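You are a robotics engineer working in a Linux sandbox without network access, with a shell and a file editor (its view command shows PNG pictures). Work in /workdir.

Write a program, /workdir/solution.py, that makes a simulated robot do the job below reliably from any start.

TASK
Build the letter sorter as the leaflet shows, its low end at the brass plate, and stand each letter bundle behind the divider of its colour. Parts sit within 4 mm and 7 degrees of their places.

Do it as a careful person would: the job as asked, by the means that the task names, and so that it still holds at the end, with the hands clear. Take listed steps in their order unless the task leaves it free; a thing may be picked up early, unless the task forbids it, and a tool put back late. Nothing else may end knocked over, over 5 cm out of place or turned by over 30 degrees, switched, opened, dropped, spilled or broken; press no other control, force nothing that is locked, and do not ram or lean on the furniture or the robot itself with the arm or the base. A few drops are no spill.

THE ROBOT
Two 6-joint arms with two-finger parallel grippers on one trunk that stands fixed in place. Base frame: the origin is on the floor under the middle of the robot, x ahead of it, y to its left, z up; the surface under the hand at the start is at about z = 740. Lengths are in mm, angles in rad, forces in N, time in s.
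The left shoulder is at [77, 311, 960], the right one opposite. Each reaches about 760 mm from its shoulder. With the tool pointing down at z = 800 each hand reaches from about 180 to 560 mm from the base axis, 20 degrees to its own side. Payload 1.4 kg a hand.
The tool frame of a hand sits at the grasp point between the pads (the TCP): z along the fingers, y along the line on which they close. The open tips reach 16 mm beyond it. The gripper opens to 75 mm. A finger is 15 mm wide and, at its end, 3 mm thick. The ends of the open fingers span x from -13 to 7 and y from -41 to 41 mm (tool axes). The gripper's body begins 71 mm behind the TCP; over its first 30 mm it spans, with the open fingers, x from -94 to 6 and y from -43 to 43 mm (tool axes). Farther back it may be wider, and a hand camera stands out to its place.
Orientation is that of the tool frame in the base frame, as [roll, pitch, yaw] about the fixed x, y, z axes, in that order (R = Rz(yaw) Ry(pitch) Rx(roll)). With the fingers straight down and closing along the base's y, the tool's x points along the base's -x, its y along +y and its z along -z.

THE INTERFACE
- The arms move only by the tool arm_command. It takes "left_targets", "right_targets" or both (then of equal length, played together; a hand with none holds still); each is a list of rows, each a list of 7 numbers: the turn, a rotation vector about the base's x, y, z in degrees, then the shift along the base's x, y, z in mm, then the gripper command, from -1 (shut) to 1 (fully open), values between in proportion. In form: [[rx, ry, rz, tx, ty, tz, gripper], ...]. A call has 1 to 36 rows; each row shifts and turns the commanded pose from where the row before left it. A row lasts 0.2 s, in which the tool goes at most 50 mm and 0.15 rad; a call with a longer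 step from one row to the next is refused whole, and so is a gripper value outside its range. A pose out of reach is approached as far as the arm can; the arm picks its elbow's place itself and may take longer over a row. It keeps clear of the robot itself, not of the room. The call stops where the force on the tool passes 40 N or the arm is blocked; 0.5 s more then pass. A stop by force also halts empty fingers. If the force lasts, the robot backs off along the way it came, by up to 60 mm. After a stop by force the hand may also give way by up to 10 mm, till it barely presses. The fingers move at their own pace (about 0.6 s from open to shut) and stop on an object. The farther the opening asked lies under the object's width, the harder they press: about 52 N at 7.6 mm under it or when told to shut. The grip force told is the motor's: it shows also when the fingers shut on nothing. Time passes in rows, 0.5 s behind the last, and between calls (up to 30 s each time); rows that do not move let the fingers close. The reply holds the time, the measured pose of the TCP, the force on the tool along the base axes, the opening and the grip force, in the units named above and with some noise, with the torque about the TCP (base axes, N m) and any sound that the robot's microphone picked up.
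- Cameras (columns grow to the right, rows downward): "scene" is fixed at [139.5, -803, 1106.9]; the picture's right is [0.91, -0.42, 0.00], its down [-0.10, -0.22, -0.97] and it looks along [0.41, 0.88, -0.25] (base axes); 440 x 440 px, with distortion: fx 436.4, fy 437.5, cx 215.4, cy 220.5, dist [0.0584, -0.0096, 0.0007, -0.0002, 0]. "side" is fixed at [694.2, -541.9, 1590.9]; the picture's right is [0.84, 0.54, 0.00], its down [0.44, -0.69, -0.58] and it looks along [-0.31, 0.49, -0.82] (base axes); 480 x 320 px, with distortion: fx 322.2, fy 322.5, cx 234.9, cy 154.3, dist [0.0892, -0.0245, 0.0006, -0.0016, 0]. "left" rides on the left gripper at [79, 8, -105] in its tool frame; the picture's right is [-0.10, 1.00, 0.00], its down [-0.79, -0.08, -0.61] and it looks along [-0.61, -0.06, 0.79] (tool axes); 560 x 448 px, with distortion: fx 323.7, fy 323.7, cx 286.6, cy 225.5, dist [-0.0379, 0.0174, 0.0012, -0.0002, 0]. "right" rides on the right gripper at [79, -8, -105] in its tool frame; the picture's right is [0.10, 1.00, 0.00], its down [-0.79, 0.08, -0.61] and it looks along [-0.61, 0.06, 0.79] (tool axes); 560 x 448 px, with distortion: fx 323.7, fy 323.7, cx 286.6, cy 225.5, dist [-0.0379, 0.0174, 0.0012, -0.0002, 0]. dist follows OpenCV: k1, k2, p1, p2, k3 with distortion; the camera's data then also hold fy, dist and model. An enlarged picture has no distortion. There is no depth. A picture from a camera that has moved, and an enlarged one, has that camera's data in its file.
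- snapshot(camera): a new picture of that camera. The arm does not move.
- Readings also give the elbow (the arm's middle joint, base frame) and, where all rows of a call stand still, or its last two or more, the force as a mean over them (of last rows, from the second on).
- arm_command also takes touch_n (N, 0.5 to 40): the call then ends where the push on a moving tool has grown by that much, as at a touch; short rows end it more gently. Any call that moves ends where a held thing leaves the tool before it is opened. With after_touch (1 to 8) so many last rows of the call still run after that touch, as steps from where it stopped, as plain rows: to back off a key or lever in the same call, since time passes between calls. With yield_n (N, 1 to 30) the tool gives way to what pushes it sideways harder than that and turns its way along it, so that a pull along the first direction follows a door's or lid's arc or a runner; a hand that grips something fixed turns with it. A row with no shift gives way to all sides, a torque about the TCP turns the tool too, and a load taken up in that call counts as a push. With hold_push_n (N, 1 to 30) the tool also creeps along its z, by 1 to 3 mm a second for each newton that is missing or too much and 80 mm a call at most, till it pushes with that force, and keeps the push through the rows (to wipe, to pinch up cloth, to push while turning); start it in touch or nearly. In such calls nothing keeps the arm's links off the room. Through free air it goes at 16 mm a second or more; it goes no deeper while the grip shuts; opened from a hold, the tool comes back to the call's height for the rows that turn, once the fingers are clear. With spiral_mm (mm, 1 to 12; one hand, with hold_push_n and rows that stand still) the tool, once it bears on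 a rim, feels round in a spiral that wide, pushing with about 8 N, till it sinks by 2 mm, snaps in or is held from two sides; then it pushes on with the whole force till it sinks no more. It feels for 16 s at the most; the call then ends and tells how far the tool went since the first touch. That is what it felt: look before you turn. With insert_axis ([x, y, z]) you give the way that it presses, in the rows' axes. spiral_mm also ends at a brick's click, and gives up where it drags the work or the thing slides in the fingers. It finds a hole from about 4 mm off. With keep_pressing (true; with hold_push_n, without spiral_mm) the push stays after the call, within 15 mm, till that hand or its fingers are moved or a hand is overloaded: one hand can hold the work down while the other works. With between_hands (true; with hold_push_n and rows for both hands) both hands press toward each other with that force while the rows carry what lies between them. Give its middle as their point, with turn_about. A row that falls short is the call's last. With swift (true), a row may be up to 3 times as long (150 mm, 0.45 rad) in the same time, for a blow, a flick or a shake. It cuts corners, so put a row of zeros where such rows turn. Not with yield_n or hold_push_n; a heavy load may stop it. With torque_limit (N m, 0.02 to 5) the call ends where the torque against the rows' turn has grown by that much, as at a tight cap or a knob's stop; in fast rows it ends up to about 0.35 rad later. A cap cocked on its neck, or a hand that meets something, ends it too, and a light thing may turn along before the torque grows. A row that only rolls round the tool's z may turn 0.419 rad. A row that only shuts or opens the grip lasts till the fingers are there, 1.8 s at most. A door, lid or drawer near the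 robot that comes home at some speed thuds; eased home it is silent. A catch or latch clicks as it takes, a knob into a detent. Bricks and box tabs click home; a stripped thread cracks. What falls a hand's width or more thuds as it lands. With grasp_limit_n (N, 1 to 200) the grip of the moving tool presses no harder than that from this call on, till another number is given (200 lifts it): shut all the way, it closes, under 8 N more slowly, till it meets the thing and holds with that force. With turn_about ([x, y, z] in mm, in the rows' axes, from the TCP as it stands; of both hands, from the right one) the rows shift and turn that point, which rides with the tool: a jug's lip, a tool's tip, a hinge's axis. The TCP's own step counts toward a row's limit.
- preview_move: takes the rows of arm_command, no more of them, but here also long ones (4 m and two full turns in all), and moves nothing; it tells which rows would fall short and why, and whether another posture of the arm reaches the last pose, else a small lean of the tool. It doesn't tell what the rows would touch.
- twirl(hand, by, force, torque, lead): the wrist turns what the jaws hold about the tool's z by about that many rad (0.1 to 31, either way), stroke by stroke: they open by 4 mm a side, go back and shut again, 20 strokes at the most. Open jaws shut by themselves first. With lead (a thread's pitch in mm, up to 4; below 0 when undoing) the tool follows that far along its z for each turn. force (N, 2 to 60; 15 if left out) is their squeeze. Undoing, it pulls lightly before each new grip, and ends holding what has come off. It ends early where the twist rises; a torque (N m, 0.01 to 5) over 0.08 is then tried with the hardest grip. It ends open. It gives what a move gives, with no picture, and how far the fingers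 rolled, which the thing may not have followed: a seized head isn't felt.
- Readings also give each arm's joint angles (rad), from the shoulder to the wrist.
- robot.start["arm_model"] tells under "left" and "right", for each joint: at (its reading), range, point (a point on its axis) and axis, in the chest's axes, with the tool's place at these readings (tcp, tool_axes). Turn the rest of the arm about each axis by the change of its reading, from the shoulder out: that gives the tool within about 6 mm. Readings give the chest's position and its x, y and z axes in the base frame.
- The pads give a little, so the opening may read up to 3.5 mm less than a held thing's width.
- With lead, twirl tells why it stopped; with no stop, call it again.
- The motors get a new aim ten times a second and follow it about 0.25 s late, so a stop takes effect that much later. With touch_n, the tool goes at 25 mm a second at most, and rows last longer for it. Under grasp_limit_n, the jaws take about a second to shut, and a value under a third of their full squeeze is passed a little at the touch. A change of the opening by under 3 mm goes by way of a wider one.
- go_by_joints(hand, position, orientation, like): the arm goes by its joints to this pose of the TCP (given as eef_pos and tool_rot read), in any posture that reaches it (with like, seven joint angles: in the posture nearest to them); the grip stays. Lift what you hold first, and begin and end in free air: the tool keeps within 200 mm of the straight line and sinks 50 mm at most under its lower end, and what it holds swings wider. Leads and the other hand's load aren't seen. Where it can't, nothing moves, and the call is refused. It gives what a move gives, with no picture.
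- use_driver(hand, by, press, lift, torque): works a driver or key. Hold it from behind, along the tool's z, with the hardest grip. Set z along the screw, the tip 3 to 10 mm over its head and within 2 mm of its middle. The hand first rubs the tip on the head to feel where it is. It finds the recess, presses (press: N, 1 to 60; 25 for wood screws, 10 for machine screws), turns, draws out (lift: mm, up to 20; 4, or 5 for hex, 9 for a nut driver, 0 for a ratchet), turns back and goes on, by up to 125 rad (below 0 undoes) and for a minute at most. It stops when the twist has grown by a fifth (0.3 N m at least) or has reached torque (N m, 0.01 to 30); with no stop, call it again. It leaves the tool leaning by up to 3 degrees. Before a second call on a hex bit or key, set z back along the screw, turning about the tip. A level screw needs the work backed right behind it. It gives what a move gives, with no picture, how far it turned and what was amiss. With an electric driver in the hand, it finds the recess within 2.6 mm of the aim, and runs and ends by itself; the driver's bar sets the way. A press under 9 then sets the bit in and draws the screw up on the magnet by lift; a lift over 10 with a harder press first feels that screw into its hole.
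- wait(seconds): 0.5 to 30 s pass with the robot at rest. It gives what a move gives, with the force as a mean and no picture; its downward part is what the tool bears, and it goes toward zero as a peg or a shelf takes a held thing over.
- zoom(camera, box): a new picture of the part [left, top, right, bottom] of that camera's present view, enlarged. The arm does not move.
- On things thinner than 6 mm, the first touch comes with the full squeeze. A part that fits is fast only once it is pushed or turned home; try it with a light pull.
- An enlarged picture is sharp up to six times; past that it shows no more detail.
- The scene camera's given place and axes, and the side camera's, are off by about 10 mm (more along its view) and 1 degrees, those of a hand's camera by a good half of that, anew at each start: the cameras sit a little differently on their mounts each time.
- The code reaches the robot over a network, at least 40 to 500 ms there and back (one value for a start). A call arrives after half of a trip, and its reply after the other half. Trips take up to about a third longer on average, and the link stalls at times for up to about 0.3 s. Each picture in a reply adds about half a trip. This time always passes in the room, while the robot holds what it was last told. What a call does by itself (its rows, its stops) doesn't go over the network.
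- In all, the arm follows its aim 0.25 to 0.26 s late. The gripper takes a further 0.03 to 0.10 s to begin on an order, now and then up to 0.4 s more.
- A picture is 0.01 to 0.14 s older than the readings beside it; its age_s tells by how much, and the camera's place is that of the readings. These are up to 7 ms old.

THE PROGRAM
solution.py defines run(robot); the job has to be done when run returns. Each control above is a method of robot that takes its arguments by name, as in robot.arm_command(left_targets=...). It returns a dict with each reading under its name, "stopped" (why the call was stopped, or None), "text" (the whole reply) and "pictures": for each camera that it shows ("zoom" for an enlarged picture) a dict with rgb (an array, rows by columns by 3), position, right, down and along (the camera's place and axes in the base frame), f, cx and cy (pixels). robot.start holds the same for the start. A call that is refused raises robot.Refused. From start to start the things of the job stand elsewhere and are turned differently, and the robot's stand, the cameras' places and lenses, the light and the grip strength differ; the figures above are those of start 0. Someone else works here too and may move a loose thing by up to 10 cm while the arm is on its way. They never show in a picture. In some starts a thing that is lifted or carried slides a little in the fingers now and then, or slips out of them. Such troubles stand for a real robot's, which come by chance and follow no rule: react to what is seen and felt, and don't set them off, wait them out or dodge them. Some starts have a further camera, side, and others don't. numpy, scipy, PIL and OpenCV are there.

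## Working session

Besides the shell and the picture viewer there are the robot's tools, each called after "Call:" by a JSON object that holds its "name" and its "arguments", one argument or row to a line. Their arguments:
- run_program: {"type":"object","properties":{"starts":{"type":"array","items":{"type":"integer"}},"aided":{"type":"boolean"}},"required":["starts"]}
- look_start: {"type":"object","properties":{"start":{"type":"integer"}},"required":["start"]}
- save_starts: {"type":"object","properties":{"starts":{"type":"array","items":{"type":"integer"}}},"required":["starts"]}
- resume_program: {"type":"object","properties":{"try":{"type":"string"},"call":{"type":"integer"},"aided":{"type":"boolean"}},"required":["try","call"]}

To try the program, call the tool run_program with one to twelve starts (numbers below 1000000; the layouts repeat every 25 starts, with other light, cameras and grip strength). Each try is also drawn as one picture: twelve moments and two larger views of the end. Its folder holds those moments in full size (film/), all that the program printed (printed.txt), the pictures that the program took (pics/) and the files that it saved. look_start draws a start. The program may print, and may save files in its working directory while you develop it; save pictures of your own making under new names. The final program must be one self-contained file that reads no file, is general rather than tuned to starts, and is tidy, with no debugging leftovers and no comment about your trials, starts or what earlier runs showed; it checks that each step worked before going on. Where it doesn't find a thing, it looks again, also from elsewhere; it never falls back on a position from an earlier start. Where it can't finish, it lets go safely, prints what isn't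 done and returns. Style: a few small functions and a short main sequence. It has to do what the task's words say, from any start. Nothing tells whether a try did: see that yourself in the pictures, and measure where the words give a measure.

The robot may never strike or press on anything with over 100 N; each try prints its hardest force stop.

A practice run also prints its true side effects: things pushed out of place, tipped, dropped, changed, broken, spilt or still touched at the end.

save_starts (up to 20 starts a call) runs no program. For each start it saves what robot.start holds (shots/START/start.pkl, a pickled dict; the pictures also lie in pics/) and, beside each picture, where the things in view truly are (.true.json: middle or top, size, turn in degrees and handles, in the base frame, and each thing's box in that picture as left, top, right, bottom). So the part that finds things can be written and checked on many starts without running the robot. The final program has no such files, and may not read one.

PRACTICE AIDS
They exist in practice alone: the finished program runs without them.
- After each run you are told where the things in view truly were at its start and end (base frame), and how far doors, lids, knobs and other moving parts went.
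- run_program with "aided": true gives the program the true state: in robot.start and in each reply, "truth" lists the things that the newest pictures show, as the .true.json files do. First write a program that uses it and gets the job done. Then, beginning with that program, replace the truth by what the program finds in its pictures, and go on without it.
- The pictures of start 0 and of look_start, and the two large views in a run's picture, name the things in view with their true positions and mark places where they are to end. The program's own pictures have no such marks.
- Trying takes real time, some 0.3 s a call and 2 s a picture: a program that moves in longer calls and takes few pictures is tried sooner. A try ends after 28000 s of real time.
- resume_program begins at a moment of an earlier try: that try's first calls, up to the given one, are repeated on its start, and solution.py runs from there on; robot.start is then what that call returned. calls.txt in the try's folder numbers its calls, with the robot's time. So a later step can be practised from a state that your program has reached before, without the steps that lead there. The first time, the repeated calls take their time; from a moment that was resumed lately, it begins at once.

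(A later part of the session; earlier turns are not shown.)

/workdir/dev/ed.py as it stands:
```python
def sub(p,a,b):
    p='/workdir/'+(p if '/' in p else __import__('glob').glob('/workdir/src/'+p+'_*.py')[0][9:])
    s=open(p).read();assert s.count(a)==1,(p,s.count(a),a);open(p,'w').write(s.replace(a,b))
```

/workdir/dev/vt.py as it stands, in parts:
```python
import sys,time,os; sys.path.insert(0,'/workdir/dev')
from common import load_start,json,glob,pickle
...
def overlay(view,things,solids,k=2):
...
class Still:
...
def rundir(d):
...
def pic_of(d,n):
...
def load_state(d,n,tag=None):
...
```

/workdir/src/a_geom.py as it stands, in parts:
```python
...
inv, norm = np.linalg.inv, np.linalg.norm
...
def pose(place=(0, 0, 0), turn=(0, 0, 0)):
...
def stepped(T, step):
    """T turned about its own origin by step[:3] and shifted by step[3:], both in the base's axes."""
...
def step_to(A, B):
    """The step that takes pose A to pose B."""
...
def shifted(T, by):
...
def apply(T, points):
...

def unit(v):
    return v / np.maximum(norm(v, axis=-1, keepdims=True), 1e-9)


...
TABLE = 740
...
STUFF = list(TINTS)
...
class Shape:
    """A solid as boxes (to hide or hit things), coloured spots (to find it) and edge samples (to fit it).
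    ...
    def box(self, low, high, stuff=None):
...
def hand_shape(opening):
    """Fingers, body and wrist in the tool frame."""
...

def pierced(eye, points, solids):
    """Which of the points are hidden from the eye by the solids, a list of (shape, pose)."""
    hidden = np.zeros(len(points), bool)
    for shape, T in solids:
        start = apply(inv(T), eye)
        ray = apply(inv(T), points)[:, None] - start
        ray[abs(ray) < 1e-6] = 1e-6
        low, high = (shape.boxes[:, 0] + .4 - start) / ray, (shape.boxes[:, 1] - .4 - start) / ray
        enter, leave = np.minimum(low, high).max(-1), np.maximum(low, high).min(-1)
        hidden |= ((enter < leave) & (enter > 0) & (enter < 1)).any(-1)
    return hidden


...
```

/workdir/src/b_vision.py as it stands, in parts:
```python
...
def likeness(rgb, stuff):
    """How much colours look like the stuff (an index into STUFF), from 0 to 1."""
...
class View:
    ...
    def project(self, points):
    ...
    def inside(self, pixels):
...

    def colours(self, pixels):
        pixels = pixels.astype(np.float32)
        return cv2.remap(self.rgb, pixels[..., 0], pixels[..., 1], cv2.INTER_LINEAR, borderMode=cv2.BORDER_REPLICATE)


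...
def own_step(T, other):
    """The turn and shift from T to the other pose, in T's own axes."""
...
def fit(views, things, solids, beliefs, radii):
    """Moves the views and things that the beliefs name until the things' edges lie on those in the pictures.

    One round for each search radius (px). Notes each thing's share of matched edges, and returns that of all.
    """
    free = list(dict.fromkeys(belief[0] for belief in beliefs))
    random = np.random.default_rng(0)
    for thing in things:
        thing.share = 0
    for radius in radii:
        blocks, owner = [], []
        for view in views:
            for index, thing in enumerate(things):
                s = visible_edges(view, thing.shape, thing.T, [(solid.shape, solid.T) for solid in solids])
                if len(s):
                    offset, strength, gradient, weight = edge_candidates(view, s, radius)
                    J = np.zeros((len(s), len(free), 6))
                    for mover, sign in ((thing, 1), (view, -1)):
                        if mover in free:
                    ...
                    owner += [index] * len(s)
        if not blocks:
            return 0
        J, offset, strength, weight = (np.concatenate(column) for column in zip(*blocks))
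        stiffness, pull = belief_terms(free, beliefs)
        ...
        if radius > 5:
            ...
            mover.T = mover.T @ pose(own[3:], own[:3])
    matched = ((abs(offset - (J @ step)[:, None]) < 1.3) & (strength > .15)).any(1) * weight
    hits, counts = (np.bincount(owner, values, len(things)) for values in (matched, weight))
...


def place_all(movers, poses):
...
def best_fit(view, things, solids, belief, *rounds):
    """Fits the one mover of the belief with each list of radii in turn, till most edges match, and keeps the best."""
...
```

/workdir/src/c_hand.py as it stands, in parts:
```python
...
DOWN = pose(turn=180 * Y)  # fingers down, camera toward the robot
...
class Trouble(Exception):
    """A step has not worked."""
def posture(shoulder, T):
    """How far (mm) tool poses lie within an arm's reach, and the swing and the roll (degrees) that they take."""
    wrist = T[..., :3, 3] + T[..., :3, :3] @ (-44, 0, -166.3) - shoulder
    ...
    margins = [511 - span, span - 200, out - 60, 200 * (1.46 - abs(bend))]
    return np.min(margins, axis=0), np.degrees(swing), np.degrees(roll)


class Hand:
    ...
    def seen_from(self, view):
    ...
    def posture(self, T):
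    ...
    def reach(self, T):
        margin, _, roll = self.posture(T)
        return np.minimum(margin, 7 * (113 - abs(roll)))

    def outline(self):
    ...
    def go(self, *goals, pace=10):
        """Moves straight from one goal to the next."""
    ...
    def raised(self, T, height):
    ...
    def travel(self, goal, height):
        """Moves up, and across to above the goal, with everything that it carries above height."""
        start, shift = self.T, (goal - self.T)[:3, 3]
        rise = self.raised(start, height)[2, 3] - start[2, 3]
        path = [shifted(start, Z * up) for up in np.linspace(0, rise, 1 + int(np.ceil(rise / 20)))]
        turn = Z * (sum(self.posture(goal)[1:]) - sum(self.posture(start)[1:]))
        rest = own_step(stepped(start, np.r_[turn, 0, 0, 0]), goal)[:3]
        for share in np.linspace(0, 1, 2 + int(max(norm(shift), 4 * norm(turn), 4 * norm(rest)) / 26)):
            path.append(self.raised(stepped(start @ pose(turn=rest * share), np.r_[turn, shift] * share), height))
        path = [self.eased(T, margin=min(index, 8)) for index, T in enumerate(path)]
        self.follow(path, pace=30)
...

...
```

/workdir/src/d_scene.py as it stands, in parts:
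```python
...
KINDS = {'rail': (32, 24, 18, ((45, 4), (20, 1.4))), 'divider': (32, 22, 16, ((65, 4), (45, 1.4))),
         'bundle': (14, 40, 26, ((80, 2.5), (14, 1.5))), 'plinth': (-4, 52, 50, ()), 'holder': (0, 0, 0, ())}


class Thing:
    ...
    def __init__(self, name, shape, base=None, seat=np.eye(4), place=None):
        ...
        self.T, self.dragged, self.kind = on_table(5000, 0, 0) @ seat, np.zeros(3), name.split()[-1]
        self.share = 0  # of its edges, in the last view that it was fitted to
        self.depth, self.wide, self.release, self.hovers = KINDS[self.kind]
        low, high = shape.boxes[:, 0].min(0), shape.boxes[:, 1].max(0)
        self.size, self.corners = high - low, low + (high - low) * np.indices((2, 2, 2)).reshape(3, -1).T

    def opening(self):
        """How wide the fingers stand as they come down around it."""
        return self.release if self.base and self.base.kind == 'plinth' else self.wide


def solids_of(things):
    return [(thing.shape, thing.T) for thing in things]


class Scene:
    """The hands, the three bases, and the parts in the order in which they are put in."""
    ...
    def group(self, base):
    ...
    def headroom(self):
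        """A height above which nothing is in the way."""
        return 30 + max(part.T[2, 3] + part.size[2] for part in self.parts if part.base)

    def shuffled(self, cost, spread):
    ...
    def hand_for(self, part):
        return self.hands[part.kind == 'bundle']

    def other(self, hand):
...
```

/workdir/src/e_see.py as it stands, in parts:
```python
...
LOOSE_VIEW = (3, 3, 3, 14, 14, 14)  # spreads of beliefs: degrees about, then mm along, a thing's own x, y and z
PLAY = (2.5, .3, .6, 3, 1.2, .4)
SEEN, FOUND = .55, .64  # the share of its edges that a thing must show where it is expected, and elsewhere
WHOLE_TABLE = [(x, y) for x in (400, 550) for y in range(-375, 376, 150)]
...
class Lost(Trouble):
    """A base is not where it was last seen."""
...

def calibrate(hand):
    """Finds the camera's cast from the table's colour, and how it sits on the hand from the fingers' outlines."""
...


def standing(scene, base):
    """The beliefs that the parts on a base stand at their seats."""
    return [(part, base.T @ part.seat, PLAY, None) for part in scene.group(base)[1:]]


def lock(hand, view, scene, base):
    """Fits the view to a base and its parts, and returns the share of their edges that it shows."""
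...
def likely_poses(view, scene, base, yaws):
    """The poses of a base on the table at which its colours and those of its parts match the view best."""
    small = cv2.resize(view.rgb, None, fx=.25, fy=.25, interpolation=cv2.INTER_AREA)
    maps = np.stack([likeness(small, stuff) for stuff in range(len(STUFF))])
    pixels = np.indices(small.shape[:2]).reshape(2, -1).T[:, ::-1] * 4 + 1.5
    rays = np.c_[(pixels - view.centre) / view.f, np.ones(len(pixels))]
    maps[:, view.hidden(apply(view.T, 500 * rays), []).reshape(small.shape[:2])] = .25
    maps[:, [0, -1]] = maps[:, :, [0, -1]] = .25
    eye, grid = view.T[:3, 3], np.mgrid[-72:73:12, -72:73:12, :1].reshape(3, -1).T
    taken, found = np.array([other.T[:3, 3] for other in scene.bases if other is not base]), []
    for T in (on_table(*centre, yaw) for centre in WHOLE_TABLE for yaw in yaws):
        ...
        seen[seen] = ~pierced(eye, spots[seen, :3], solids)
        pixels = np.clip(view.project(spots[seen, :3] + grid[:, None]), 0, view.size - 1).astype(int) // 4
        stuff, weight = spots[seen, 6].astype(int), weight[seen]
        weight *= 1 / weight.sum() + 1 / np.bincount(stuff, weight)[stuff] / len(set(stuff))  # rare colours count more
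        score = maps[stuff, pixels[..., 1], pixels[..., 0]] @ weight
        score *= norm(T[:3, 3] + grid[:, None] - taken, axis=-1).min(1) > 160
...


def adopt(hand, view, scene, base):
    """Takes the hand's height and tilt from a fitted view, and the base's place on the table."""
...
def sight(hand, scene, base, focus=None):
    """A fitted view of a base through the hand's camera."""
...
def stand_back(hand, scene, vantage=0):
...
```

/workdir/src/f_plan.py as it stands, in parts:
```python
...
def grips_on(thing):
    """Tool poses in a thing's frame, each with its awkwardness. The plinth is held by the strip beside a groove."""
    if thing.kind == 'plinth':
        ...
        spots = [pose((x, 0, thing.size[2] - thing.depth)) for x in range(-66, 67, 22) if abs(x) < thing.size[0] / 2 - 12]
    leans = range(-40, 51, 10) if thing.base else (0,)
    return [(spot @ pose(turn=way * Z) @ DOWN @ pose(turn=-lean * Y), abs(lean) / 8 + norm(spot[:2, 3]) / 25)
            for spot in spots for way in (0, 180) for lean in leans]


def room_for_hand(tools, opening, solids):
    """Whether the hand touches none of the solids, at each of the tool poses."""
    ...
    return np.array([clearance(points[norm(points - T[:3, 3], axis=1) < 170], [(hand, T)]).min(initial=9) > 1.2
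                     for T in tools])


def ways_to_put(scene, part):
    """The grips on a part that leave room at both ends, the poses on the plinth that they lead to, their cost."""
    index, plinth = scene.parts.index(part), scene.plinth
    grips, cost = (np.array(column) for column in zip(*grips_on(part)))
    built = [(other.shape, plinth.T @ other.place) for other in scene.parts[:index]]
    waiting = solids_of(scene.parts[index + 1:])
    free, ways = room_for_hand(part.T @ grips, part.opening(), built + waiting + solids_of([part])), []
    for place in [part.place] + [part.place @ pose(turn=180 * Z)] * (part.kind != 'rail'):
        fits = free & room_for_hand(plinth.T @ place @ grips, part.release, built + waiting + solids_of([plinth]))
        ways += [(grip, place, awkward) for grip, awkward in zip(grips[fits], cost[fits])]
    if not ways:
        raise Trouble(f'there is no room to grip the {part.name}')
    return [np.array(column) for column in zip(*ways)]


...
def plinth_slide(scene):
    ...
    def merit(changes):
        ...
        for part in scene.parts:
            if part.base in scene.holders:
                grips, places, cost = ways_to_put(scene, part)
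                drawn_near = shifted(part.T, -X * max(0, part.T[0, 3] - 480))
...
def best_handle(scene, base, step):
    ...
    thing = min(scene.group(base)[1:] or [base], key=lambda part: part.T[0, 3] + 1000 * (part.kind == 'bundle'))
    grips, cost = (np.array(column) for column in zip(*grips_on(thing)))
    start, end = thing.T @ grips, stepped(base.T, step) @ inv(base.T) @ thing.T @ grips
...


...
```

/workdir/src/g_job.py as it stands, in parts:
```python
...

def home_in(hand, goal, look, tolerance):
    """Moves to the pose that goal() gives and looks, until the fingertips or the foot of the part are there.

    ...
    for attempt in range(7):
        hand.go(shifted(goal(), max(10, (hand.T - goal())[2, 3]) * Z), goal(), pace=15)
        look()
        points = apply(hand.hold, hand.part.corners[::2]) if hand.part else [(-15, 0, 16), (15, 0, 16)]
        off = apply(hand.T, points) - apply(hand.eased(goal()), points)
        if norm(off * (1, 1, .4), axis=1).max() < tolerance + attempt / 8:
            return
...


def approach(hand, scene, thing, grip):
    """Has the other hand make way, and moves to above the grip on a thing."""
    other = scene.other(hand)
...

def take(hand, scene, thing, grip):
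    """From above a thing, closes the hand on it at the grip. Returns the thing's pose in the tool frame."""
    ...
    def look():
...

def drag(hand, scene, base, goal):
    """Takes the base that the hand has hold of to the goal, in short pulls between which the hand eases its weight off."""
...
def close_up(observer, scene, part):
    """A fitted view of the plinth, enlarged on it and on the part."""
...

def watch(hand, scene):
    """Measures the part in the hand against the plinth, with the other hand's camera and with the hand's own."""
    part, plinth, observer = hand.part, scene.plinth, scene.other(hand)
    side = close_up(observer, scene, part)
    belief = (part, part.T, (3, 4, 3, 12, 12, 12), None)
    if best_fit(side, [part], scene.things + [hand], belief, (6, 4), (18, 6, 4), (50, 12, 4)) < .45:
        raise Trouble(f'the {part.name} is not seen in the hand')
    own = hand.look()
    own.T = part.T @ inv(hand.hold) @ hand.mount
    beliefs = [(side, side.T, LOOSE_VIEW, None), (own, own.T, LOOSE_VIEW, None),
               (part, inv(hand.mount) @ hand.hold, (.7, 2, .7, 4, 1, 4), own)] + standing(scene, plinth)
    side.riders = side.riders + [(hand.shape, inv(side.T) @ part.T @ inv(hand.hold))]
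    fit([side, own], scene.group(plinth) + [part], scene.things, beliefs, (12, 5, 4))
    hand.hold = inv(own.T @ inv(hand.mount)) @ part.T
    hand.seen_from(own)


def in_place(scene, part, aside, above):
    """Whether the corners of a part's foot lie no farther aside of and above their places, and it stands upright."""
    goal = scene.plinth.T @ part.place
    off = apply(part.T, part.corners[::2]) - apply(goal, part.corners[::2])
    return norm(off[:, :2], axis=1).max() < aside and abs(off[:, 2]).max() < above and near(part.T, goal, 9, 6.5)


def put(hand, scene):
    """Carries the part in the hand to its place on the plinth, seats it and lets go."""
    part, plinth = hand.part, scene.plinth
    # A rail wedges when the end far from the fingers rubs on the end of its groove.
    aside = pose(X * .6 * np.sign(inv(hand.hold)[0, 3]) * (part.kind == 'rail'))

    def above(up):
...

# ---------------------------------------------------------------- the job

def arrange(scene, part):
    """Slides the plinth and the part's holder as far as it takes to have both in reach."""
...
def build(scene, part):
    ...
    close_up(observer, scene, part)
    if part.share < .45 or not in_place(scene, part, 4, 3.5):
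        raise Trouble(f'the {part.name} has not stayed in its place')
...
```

```bash
cd /workdir && cp -r src dev/src_020 && cat > /tmp/e7.py <<'E'
import sys; sys.path.insert(0,'/workdir/dev')
from ed import sub
s=open('/workdir/src/g_job.py').read()
a=s.index("def watch(hand, scene):");b=s.index("def in_place(")
s=s[:a]+'''def watch(hand, scene):
    """Measures the part in the hand against the plinth, with the other hand's camera and with the hand's own."""
    part, plinth = hand.part, scene.plinth
    side, own = close_up(scene.other(hand), scene, part), hand.look()
    movers = [side, own, part] + scene.group(plinth)[1:]
    start, trials = [mover.T for mover in movers], []
    for radii in ((), (6, 4), (18, 6, 4), (50, 12, 4)):
        place_all(movers, start)
        fit([side], [part], scene.things + [hand], [(part, part.T, (3, 4, 3, 12, 12, 12), None)], radii)
        own.T = part.T @ inv(hand.hold) @ hand.mount
        side.riders = side.riders[:1] + [(hand.shape, inv(side.T) @ own.T @ inv(hand.mount))]
        beliefs = [(side, side.T, LOOSE_VIEW, None), (own, own.T, LOOSE_VIEW, None),
                   (part, inv(hand.mount) @ hand.hold, (.7, 2, .7, 4, 1, 4), own)] + standing(scene, plinth)
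        share = fit([side, own], scene.group(plinth) + [part], scene.things, beliefs, (12, 5, 4))
        trials.append(((share + part.share) / 2, [mover.T for mover in movers]))
        side.riders = side.riders[:1]
        if trials[-1][0] > .87:
            break
    share, poses = max(trials, key=lambda trial: trial[0])
    place_all(movers, poses if share > FOUND else start)
    if share <= FOUND:
        raise Trouble(f'the {part.name} is not seen in the hand')
    hand.hold = inv(own.T @ inv(hand.mount)) @ part.T
    hand.seen_from(own)


'''+s[b:]
open('/workdir/src/g_job.py','w').write(s)
sub('b',"""    random = np.random.default_rng(0)
    for thing in things:
        thing.share = 0
    for radius in radii:
        blocks, owner = [], []
""","""    random, blocks = np.random.default_rng(0), []
    for thing in things:
        thing.share = 0
    for radius in radii:
        blocks, owner = [], []
""")
sub('b',"""        if not blocks:
            return 0
        J, offset""","""        if not blocks:
            break
        J, offset""")
sub('b',"""    matched = ((abs""","""    if not blocks:
        return 0
    matched = ((abs""")
sub('g',"""    # A rail wedges when the end far from the fingers rubs on the end of its groove.
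    aside = pose(X * .6 * np.sign(inv(hand.hold)[0, 3]) * (part.kind == 'rail'))
""","""    # A rail wedges when its far end rubs on the groove's end. After a miss, the aim goes a little to either side.
    aside = pose((.6 * np.sign(inv(hand.hold)[0, 3]) * (part.kind == 'rail'), (0, .8, -.8)[scene.troubles % 3], 0))
""")
sub('g',"part.share < .45 or not","part.share < .3 or not")
# ray depths
sub('a','''def pierced(eye, points, solids):
    """Which of the points are hidden from the eye by the solids, a list of (shape, pose)."""
    hidden = np.zeros(len(points), bool)
''','''def first_hit(eye, points, solids):
    """The share of the way from the eye to each point at which one of the solids, a list of (shape, pose), is met."""
    first = np.full(len(points), np.inf)
''')
sub('a','''        hidden |= ((enter < leave) & (enter > 0) & (enter < 1)).any(-1)
    return hidden
''','''        first = np.minimum(first, np.where((enter < leave) & (enter > 0), enter, np.inf).min(-1))
    return first


def pierced(eye, points, solids):
    return first_hit(eye, points, solids) < 1
''')
# travel by the wrist's angles
sub('c','''    """How far (mm) tool poses lie within an arm's reach, and the swing and the roll (degrees) that they take."""''',
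'''    """How far (mm) tool poses lie within an arm's reach, and the swing, pitch, lean and roll (degrees) that they take."""''')
sub('c',"""    return np.min(margins, axis=0), np.degrees(swing), np.degrees(roll)
""","""    return np.min(margins, axis=0), np.degrees([swing, pitch, -np.arcsin(aside[..., 2].clip(-1, 1)), roll])
""")
sub('c',"""        margin, _, roll = self.posture(T)
        return np.minimum(margin, 7 * (113 - abs(roll)))
""","""        margin, (_, _, lean, roll) = self.posture(T)
        return np.min([margin, 7 * (113 - abs(roll)), 7 * (70 - abs(lean))], axis=0)
""")
sub('c',"""        start, shift = self.T, (goal - self.T)[:3, 3]
        rise = self.raised(start, height)[2, 3] - start[2, 3]
        path = [shifted(start, Z * up) for up in np.linspace(0, rise, 1 + int(np.ceil(rise / 20)))]
        turn = Z * (sum(self.posture(goal)[1:]) - sum(self.posture(start)[1:]))
        rest = own_step(stepped(start, np.r_[turn, 0, 0, 0]), goal)[:3]
        for share in np.linspace(0, 1, 2 + int(max(norm(shift), 4 * norm(turn), 4 * norm(rest)) / 26)):
            path.append(self.raised(stepped(start @ pose(turn=rest * share), np.r_[turn, shift] * share), height))
""","""        rise = self.raised(self.T, height)[2, 3] - self.T[2, 3]
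        path = [shifted(self.T, Z * up) for up in np.linspace(0, rise, 1 + int(np.ceil(rise / 20)))]
        start, end = (np.r_[T[:3, 3], posture(self.shoulder, T)[1]] for T in (self.T, goal))
        count = 2 + int(max(norm((end - start)[:3]), 4 * norm((end - start)[3:])) / 26)
        for *place, swing, pitch, lean, roll in np.linspace(start, end, count):
            T = pose(place, swing * Z) @ pose(turn=pitch * Y) @ pose(turn=lean * X) @ pose(turn=roll * Z) @ DOWN
            path.append(self.raised(T, height))
""")
E
python3 /tmp/e7.py && cd dev && python3 - <<'E'
from vt import *
sc=Scene(Still(0));h=sc.hands[0]
for i in range(4):
    T=pose((400,200,900),np.random.randn(3)*30)@DOWN
    sw,p,l,r=posture(h.shoulder,T)[1]
    print(abs(pose(T[:3,3],sw*Z)@pose(turn=p*Y)@pose(turn=l*X)@pose(turn=r*Z)@DOWN-T).max())
E
grep -n 'STOPPED' -A12 ../runs/014_start0/log.txt | cut -c1-200 | head -30; ls ../runs/014_start0 | tail -8; tail -3 ../runs/014_start0/calls.txt | cut -c1-150;  ls ../runs/020_start14 | grep st_21; ls ../runs/020_start18 | grep st_12
```

```text
3.3306690738754696e-16
2.220446049250313e-16
2.220446049250313e-16
3.885780586188048e-16
506:420  981    STOPPED stopped in row 8 (right hand): the held thing left the tool; the commanded pose is now the measured one t: 981.0 | left_eef_pos: [255.0, 136.8, 1014.6] | left_tool_rot: [-3.004
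507-420  981    !! follow the right hand was stopped: stopped in row 8 (right hand): the held thing left the tool; the commanded pose is now the measured one
508-420  981    !! put the right hand was stopped: stopped in row 8 (right hand): the held thing left the tool; the commanded pose is now the measured one
509-420  981   !! build the right hand was stopped: stopped in row 8 (right hand): the held thing left the tool; the commanded pose is now the measured one
510-420  981  recover
511-420  981   !! recover a part has been dropped
512-420  981  Traceback (most recent call last): File "solution.py", line 1155, in persist return task(scene, *arguments) File "solution.py", line 1227, in g try: r = f(*a, **k) ~^^^^^^^^^ File "solut
st_400_w.pkl
st_402_s.pkl
st_403_w.pkl
st_407_s.pkl
st_411_s.pkl
st_413_s.pkl
st_415_s.pkl
st_419_s.pkl
418 975.6 s arm_command
419 976.0 s zoom
420 981.0 s arm_command
st_211_s.pkl
st_215_s.pkl
st_218_x.pkl
st_122_s.pkl
st_125_s.pkl
```

```bash
cd /workdir && cat > /tmp/e8.py <<'E'
import sys; sys.path.insert(0,'/workdir/dev')
from ed import sub
import os
# ---- scene
sub('d',"""        self.share = 0  # of its edges, in the last view that it was fitted to
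""","""        self.share = 0  # of its edges, in the last view that it was fitted to
        self.slot, self.loose = seat, False  # its first seat, and whether it has fallen and lies about
""")
sub('d',"""    def opening(self):
        \"\"\"How wide the fingers stand as they come down around it.\"\"\"
        return self.release if self.base and self.base.kind == 'plinth' else self.wide
""","""    def opening(self):
        \"\"\"How wide the fingers stand as they come down around it.\"\"\"
        return self.release if self.base and self.base.kind == 'plinth' else self.wide

    def width(self, grip):
        \"\"\"How far apart it keeps the fingers: by its thickness, or where they pinch it across its edges.\"\"\"
        return self.size[1] if abs(grip[1, 1]) > .5 else PINCH_WIDTH[self.kind]
""")
sub('d',"""'holder': (0, 0, 0, ())}
""","""'holder': (0, 0, 0, ())}
PINCH_WIDTH = {'rail': 56, 'divider': 26.4, 'plinth': 42.4}  # a rail's second step, the tab beside a notch, a groove's wall
""")
sub('d',"""        return 30 + max(part.T[2, 3] + part.size[2] for part in self.parts if part.base)
""","""        return 30 + max(apply(thing.T, thing.corners)[:, 2].max() for thing in self.parts + self.bases
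                        if thing.base or thing in self.bases)

    def table(self):
        shape = Shape()
        shape.box((self.front, -700, TABLE - 30), (690, 700, TABLE))
        return shape, np.eye(4)
""")
sub('d',"""        return 30 + max(apply(thing.T, thing.corners)[:, 2].max() for thing in self.parts + self.bases
                        if thing.base or thing in self.bases)
""","""        return 30 + max(apply(part.T, part.corners)[:, 2].max() for part in self.parts if part.base)
""")
sub('d',"""        return self.hands[part.kind == 'bundle']
""","""        return next((hand for hand in self.hands if hand.part is part), self.hands[part.kind == 'bundle'])

    def holder_of(self, part):
        return self.holders[part.kind == 'bundle']
""")
# ---- vision
sub('b',"""    def colours(self, pixels):""","""    def coarse(self):
        \"\"\"For cells of four pixels square: their likeness to each stuff, and their points at a depth of 1 mm.\"\"\"
        small = cv2.resize(self.rgb, None, fx=.25, fy=.25, interpolation=cv2.INTER_AREA)
        pixels = np.indices(small.shape[:2]).reshape(2, -1).T[:, ::-1] * 4 + 1.5
        points = apply(self.T, np.c_[(pixels - self.centre) / self.f, np.ones(len(pixels))])
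        return np.stack([likeness(small, stuff).ravel() for stuff in range(len(STUFF))]), points

    def cells(self, points):
        \"\"\"The coarse cells that show the points; for those outside the picture, the last cell.\"\"\"
        pixels = self.project(points)
        return np.where(self.inside(pixels), pixels.astype(int) // 4 @ (1, round(self.size[0] / 4)), -1)

    def colours(self, pixels):""")
sub('e',"""    small = cv2.resize(view.rgb, None, fx=.25, fy=.25, interpolation=cv2.INTER_AREA)
    maps = np.stack([likeness(small, stuff) for stuff in range(len(STUFF))])
    pixels = np.indices(small.shape[:2]).reshape(2, -1).T[:, ::-1] * 4 + 1.5
    rays = np.c_[(pixels - view.centre) / view.f, np.ones(len(pixels))]
    maps[:, view.hidden(apply(view.T, 500 * rays), []).reshape(small.shape[:2])] = .25
    maps[:, [0, -1]] = maps[:, :, [0, -1]] = .25
    eye, grid = view.T[:3, 3], np.mgrid[-72:73:12, -72:73:12, :1].reshape(3, -1).T
""","""    (maps, rays), eye = view.coarse(), view.T[:3, 3]
    maps[:, view.hidden(eye + 500 * (rays - eye), [])] = maps[:, -1] = .25
    grid = np.mgrid[-72:73:12, -72:73:12, :1].reshape(3, -1).T
""")
sub('e',"""        pixels = np.clip(view.project(spots[seen, :3] + grid[:, None]), 0, view.size - 1).astype(int) // 4
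""","")
sub('e',"maps[stuff, pixels[..., 1], pixels[..., 0]] @ weight","maps[stuff, view.cells(spots[seen, :3] + grid[:, None])] @ weight")
sub('e',"""    return [(part, base.T @ part.seat, PLAY, None) for part in scene.group(base)[1:]]""",
"""    return [(part, base.T @ part.seat, ASKEW if part.loose else PLAY, None) for part in scene.group(base)[1:]]""")
sub('e',"""PLAY = (2.5, .3, .6, 3, 1.2, .4)
""","""PLAY, ASKEW = (2.5, .3, .6, 3, 1.2, .4), (2, 2, 2, 4, 4, 4)
""")
sub('e','''def calibrate(hand):''','''class Missing(Trouble):
    """A part is not where it should be."""

    def __init__(self, part):
        super().__init__(f'the {part.name} is not where it should be')
        self.part = part


def calibrate(hand):''')
# ---- plan
sub('f','''def ways_to_put(scene, part):
    """The grips on a part that leave room at both ends, the poses on the plinth that they lead to, their cost."""
    index, plinth = scene.parts.index(part), scene.plinth
    grips, cost = (np.array(column) for column in zip(*grips_on(part)))
    built = [(other.shape, plinth.T @ other.place) for other in scene.parts[:index]]
    waiting = solids_of(scene.parts[index + 1:])
    free, ways = room_for_hand(part.T @ grips, part.opening(), built + waiting + solids_of([part])), []
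    for place in [part.place] + [part.place @ pose(turn=180 * Z)] * (part.kind != 'rail'):
        fits = free & room_for_hand(plinth.T @ place @ grips, part.release, built + waiting + solids_of([plinth]))
        ways += [(grip, place, awkward) for grip, awkward in zip(grips[fits], cost[fits])]
    if not ways:
        raise Trouble(f'there is no room to grip the {part.name}')
    return [np.array(column) for column in zip(*ways)]
''','''def others_then(scene, part):
    """The other parts as solids, as they stand when it is the part's turn."""
    index = scene.parts.index(part)
    built = [(other.shape, scene.plinth.T @ other.place) for other in scene.parts[:index]]
    return built + solids_of(scene.parts[index + 1:])


def room_on_plinth(scene, part, grips):
    """The poses that a part may have on the plinth, and for each of them which of the grips can put it there."""
    places = np.array([part.place] + [part.place @ pose(turn=180 * Z)] * (part.kind != 'rail'))
    solids = others_then(scene, part) + solids_of([scene.plinth])
    fits = np.tile((abs(grips[:, 1, 1]) > .9) & (grips[:, 2, 2] < -.4) & (grips[:, 2, 3] > 30), (len(places), 1))
    for place, some in zip(places, fits):
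        some[some] = room_for_hand(scene.plinth.T @ place @ grips[some], part.release, solids)
    return places, fits


def ways_to_put(scene, part):
    """The grips on a part that leave room at both ends, the poses on the plinth that they lead to, their cost."""
    grips, cost = grips_on(part)
    free = room_for_hand(part.T @ grips, part.opening(), others_then(scene, part) + solids_of([part]))
    places, fits = room_on_plinth(scene, part, grips)
    place, grip = np.nonzero(fits & free)
    if not len(grip):
        raise Trouble(f'there is no room to grip the {part.name}')
    return grips[grip], places[place], cost[grip]
''')
sub('f','''    """Tool poses in a thing's frame, each with its awkwardness. The plinth is held by the strip beside a groove."""''',
'''    """Tool poses in a thing's frame, and their awkwardness. The plinth is held by the strip beside a groove."""''')
sub('f',"""    return [(spot @ pose(turn=way * Z) @ DOWN @ pose(turn=-lean * Y), abs(lean) / 8 + norm(spot[:2, 3]) / 25)
            for spot in spots for way in (0, 180) for lean in leans]
""","""    return columns((spot @ pose(turn=way * Z) @ DOWN @ pose(turn=-lean * Y), abs(lean) / 8 + norm(spot[:2, 3]) / 25)
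                   for spot in spots for way in (0, 180) for lean in leans)
""")
sub('f',"    leans = range(-40, 51, 10) if thing.base else (0,)","    leans = (0,) if thing.kind == 'plinth' else range(-40, 51, 10)")
sub('f',"    grips, cost = (np.array(column) for column in zip(*grips_on(thing)))","    grips, cost = grips_on(thing)")
sub('f',"""                     for T in tools])
""","""                     for T in tools], bool)
""")
sub('f',"            if part.base in scene.holders:\n","            if part.base in scene.holders and not part.loose:\n")
sub('a','''def unit(v):''','''def columns(rows):
    return [np.array(column) for column in zip(*rows)]


def unit(v):''')
# ---- handling
s=open('/workdir/src/g_job.py').read()
a=s.index("\n\n# ---------------------------------------------------------------- the job")
open('/workdir/src/g_handle.py','w').write(s[:a]);open('/workdir/src/i_job.py','w').write(s[a:]);os.remove('/workdir/src/g_job.py')
sub('g','''def home_in(hand, goal, look, tolerance):''','''def home_in(hand, goal, look, tolerance, out=Z):''')
sub('g',"""        hand.go(shifted(goal(), max(10, (hand.T - goal())[2, 3]) * Z), goal(), pace=15)
""","""        hand.go(shifted(goal(), max(10, (hand.T - goal())[:3, 3] @ out) * out), goal(), pace=15)
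""")
sub('g',"""        if norm(off * (1, 1, .4), axis=1).max() <""","""        if norm(off - .6 * np.outer(off @ out, out), axis=1).max() <""")
s=open('/workdir/src/g_handle.py').read()
a=s.index("def approach(");b=s.index("def drag(")
s=s[:a]+'''def approach(hand, scene, thing, grip, opening):
    """Has the other hand make way, and moves to above the grip on a thing."""
    other = scene.other(hand)
    if other.side * other.T[1, 3] < 100 or scene.plinth in (thing, thing.base) or thing.loose:
        stand_back(other, scene, 2)
    hand.opening = opening
    hand.travel(thing.T @ grip, scene.headroom())


def eye_on(hand, scene, thing):
    """Measures with the hand's camera where a thing is, on its base or in the other hand."""
    if scene.other(hand).part is thing:
        belief = (thing, thing.T, (4, 4, 4, 12, 12, 12), None)
        if best_fit(hand.look(), [thing], [thing, scene.other(hand)], belief, (6, 4), (18, 6, 4), (50, 12, 4)) < .45:
            raise Trouble(f'the {thing.name} is not seen in the other hand')
    else:
        sight(hand, scene, thing.base or thing)
        if thing.share < .35:
            raise Missing(thing) if thing.base else Lost(thing)


def take(hand, scene, thing, grip, out=Z):
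    """Comes to a thing from the direction out, and closes on it at the grip. Returns its pose in the tool frame."""
    eye_on(hand, scene, thing)
    width, clear = thing.width(grip), ((apply(thing.T, thing.corners) - (thing.T @ grip)[:3, 3]) @ out).max() + 28
    for up in [clear] + [20] * int(clear > 65):
        home_in(hand, lambda: shifted(thing.T @ grip, up * out), lambda: eye_on(hand, scene, thing),
                np.clip((hand.opening - width) / 6, .7, 2.5), out)
    hand.go(thing.T @ grip, pace=8)
    off = own_step(thing.T @ grip, hand.T) * (0, 1, 0, 1, 0, 1)
    tilted = 40 * np.sqrt(1 - min(1, abs(grip[:3, 1]).max()) ** 2)  # a slant grip shuts only as the thing is lifted
    if not -2.8 < hand.grip(0) + 1 - width < 2.8 + tilted or abs(off[5]) > 12:
        let_go(hand, thing, out, max(thing.release, width + 4))
        raise Trouble(f'the grip on the {thing.name} has failed')
    return inv(grip @ pose(off[3:], off[:3]))


def let_go(hand, thing, out=Z, opening=None):
    """Opens the hand and draws it back."""
    hand.part = None
    hand.grip(opening or thing.release)
    hand.go(shifted(hand.T, (thing.depth + 40) * out))


'''+s[b:]
s=s.replace("    approach(hand, scene, thing, grip)\n","    approach(hand, scene, thing, grip, thing.opening())\n")
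open('/workdir/src/g_handle.py','w').write(s)
open('/workdir/src/h_fetch.py','w').write('''

# ---------------------------------------------------------------- fetching a part that has fallen

def unexplained(view, scene, part):
    """For a view's coarse cells: the depth of what is known to be there, and how much better each stuff would suit."""
    (maps, rays), eye = view.coarse(), view.T[:3, 3]
    known = [thing for thing in scene.things if thing is not part]
    solids = solids_of(known) + [scene.table()] + [(shape, view.T @ T) for shape, T in view.riders]
    depths = np.array([first_hit(eye, rays, [solid]) for solid in solids])
    stuffs = [np.unique(thing.shape.samples[:, 12]).astype(int) for thing in known] + [[STUFF.index('table')]] * 2
    expected = np.array([maps[own].max(0) for own in stuffs])[depths.argmin(0), np.arange(len(rays))]
    gains = maps - np.where(np.isfinite(depths.min(0)), expected, 1)
    gains[:, -1] = 0
    return depths.min(0), gains


def likely_rests(view, scene, part):
    """The poses in which a part would best account for the colours that nothing else accounts for."""
    (depth, gains), spots, eye, random = unexplained(view, scene, part), part.shape.spots, view.T[:3, 3], scene.random
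    middle, count = part.corners.mean(0), 6000

    def merit(turns, places):
        R = turns.as_matrix().swapaxes(1, 2)
        points = (spots[:, :3] - middle) @ R + places[:, None]
        cells, away = view.cells(points), (points - eye) @ view.T[:3, 2]
        area = ((spots[:, 3:6] @ R) * (eye - points)).sum(-1).clip(0) / away ** 3
        return (gains[spots[:, 6].astype(int), cells] * area * (away < depth[cells] + 4)).sum(1)

    def lowest(turns):
        return TABLE - ((part.corners - middle) @ turns.as_matrix()[:, 2].T).min(0)

    for flat in (True, False) * 3:
        turns = Rotation.from_euler('yxz', random.random((count, 3)) * 360, degrees=True)
        if flat:
            turns = Rotation.from_euler('xz', np.c_[random.choice([-90, 90], count), random.random(count) * 360], degrees=True)
        heights = lowest(turns) + random.choice([0, 24, 24, 100 * random.random()], count)
        places = np.c_[apply(part.T, middle)[:2] + random.normal(0, 80, (count, 2)), heights]
        for spread in (16, 12, 9, 7, 5, 4, 3, 2):
            best = np.argsort(-merit(turns, places))[:100].repeat(20)
            turns = Rotation.from_rotvec(random.normal(0, spread * .7, (2000, 3)) * (Z if flat else 1), degrees=True) * turns[best]
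            places = places[best] + random.normal(0, spread, (2000, 3))
            places[:, 2] = np.maximum(places[:, 2], lowest(turns))
        best = merit(turns, places).argmax()
        for flip in (0 * Z, 180 * X, 180 * Y, 180 * Z):
            yield pose(places[best], turns[best].as_rotvec(degrees=True)) @ pose(turn=flip) @ pose(-middle)
''')
E
python3 /tmp/e8.py && cd dev && cat > t17.py <<'E'
from vt import *
def setup(d,n,prev,name):
    d=rundir(d);sc,_,S,by=load_state(d,prev);sc.front=S['front'];part=by[name];h=sc.hand_for(part)
    for hh in sc.hands: hh.given_mount=S['hands'][hh.name]['given_mount'];hh.lens=dict(S['hands'][hh.name]['lens'],rgb=hh.lens['rgb'])
    h.part=None;h.shape=hand_shape(75);h.robot.f=pic_of(d,n);v=h.look();part.base=None
    return sc,h,v,part
if __name__=='__main__':
  ims=[]
  for d,n,prev,name in (('/workdir/runs/020_start14',218,215,'green divider'),('/workdir/runs/020_start18',125,122,'blue divider')):
    sc,h,v,part=setup(d,n,prev,name);cam=v.T;T0=part.T;part.T=pose((0,0,-1000))
    for b in sc.bases:
        v.T=cam;print(b.name,lock(h,v,sc,b),step_to(cam,v.T))
    v.T=cam;lock(h,v,sc,sc.plinth);adopt(h,v,sc,sc.plinth);part.T=T0
    t=time.time();res=[]
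    dep,g=unexplained(v,sc,part);G=cv2.resize((128+127*g[int(part.shape.samples[0,12])].reshape(112,140)).astype(np.uint8),(700,560),interpolation=0)
    for T in list(likely_rests(v,sc,part)):
        part.T=T;s=best_fit(v,[part],sc.things,(part,T,(6,6,6,12,12,12),None),(12,6,4),(30,10,4));res.append((s,part.T))
    print(time.time()-t,np.array([r[0] for r in res]).reshape(-1,4))
    s,part.T=max(res,key=lambda r:r[0]);print(s,apply(part.T,part.corners.mean(0)),part.T[:3,:3])
    ims+=[cv2.resize(overlay(v,[part],sc.things,2),(700,560)),cv2.cvtColor(G,cv2.COLOR_GRAY2BGR)]
  cv2.imwrite('a.png',np.vstack([np.hstack(ims[:2]),np.hstack(ims[2:])]))
E
python3 t17.py
```

```text
board holder 0.6766292646224319 [ 1.02 -0.7   0.1   0.24  1.89 -3.35]
letter holder 0.8369570630265551 [ 0.75 -0.57 -0.32 -4.15  6.22 -3.61]
plinth 0.8284271047729966 [ 1.02 -0.68  0.23 -7.48 -4.7  -1.52]Traceback (most recent call last):
  File "/workdir/dev/t17.py", line 15, in <module>
    dep,g=unexplained(v,sc,part);G=cv2.resize((128+127*g[int(part.shape.samples[0,12])].reshape(112,140)).astype(np.uint8),(700,560),interpolation=0)
                                                       ~~~~~~~~~~~~~~~~~~~~~~~~~~~~~~~~~~~~~~~~^^^^^^^^^
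ValueError: cannot reshape array of size 15540 into shape (112,140)
```

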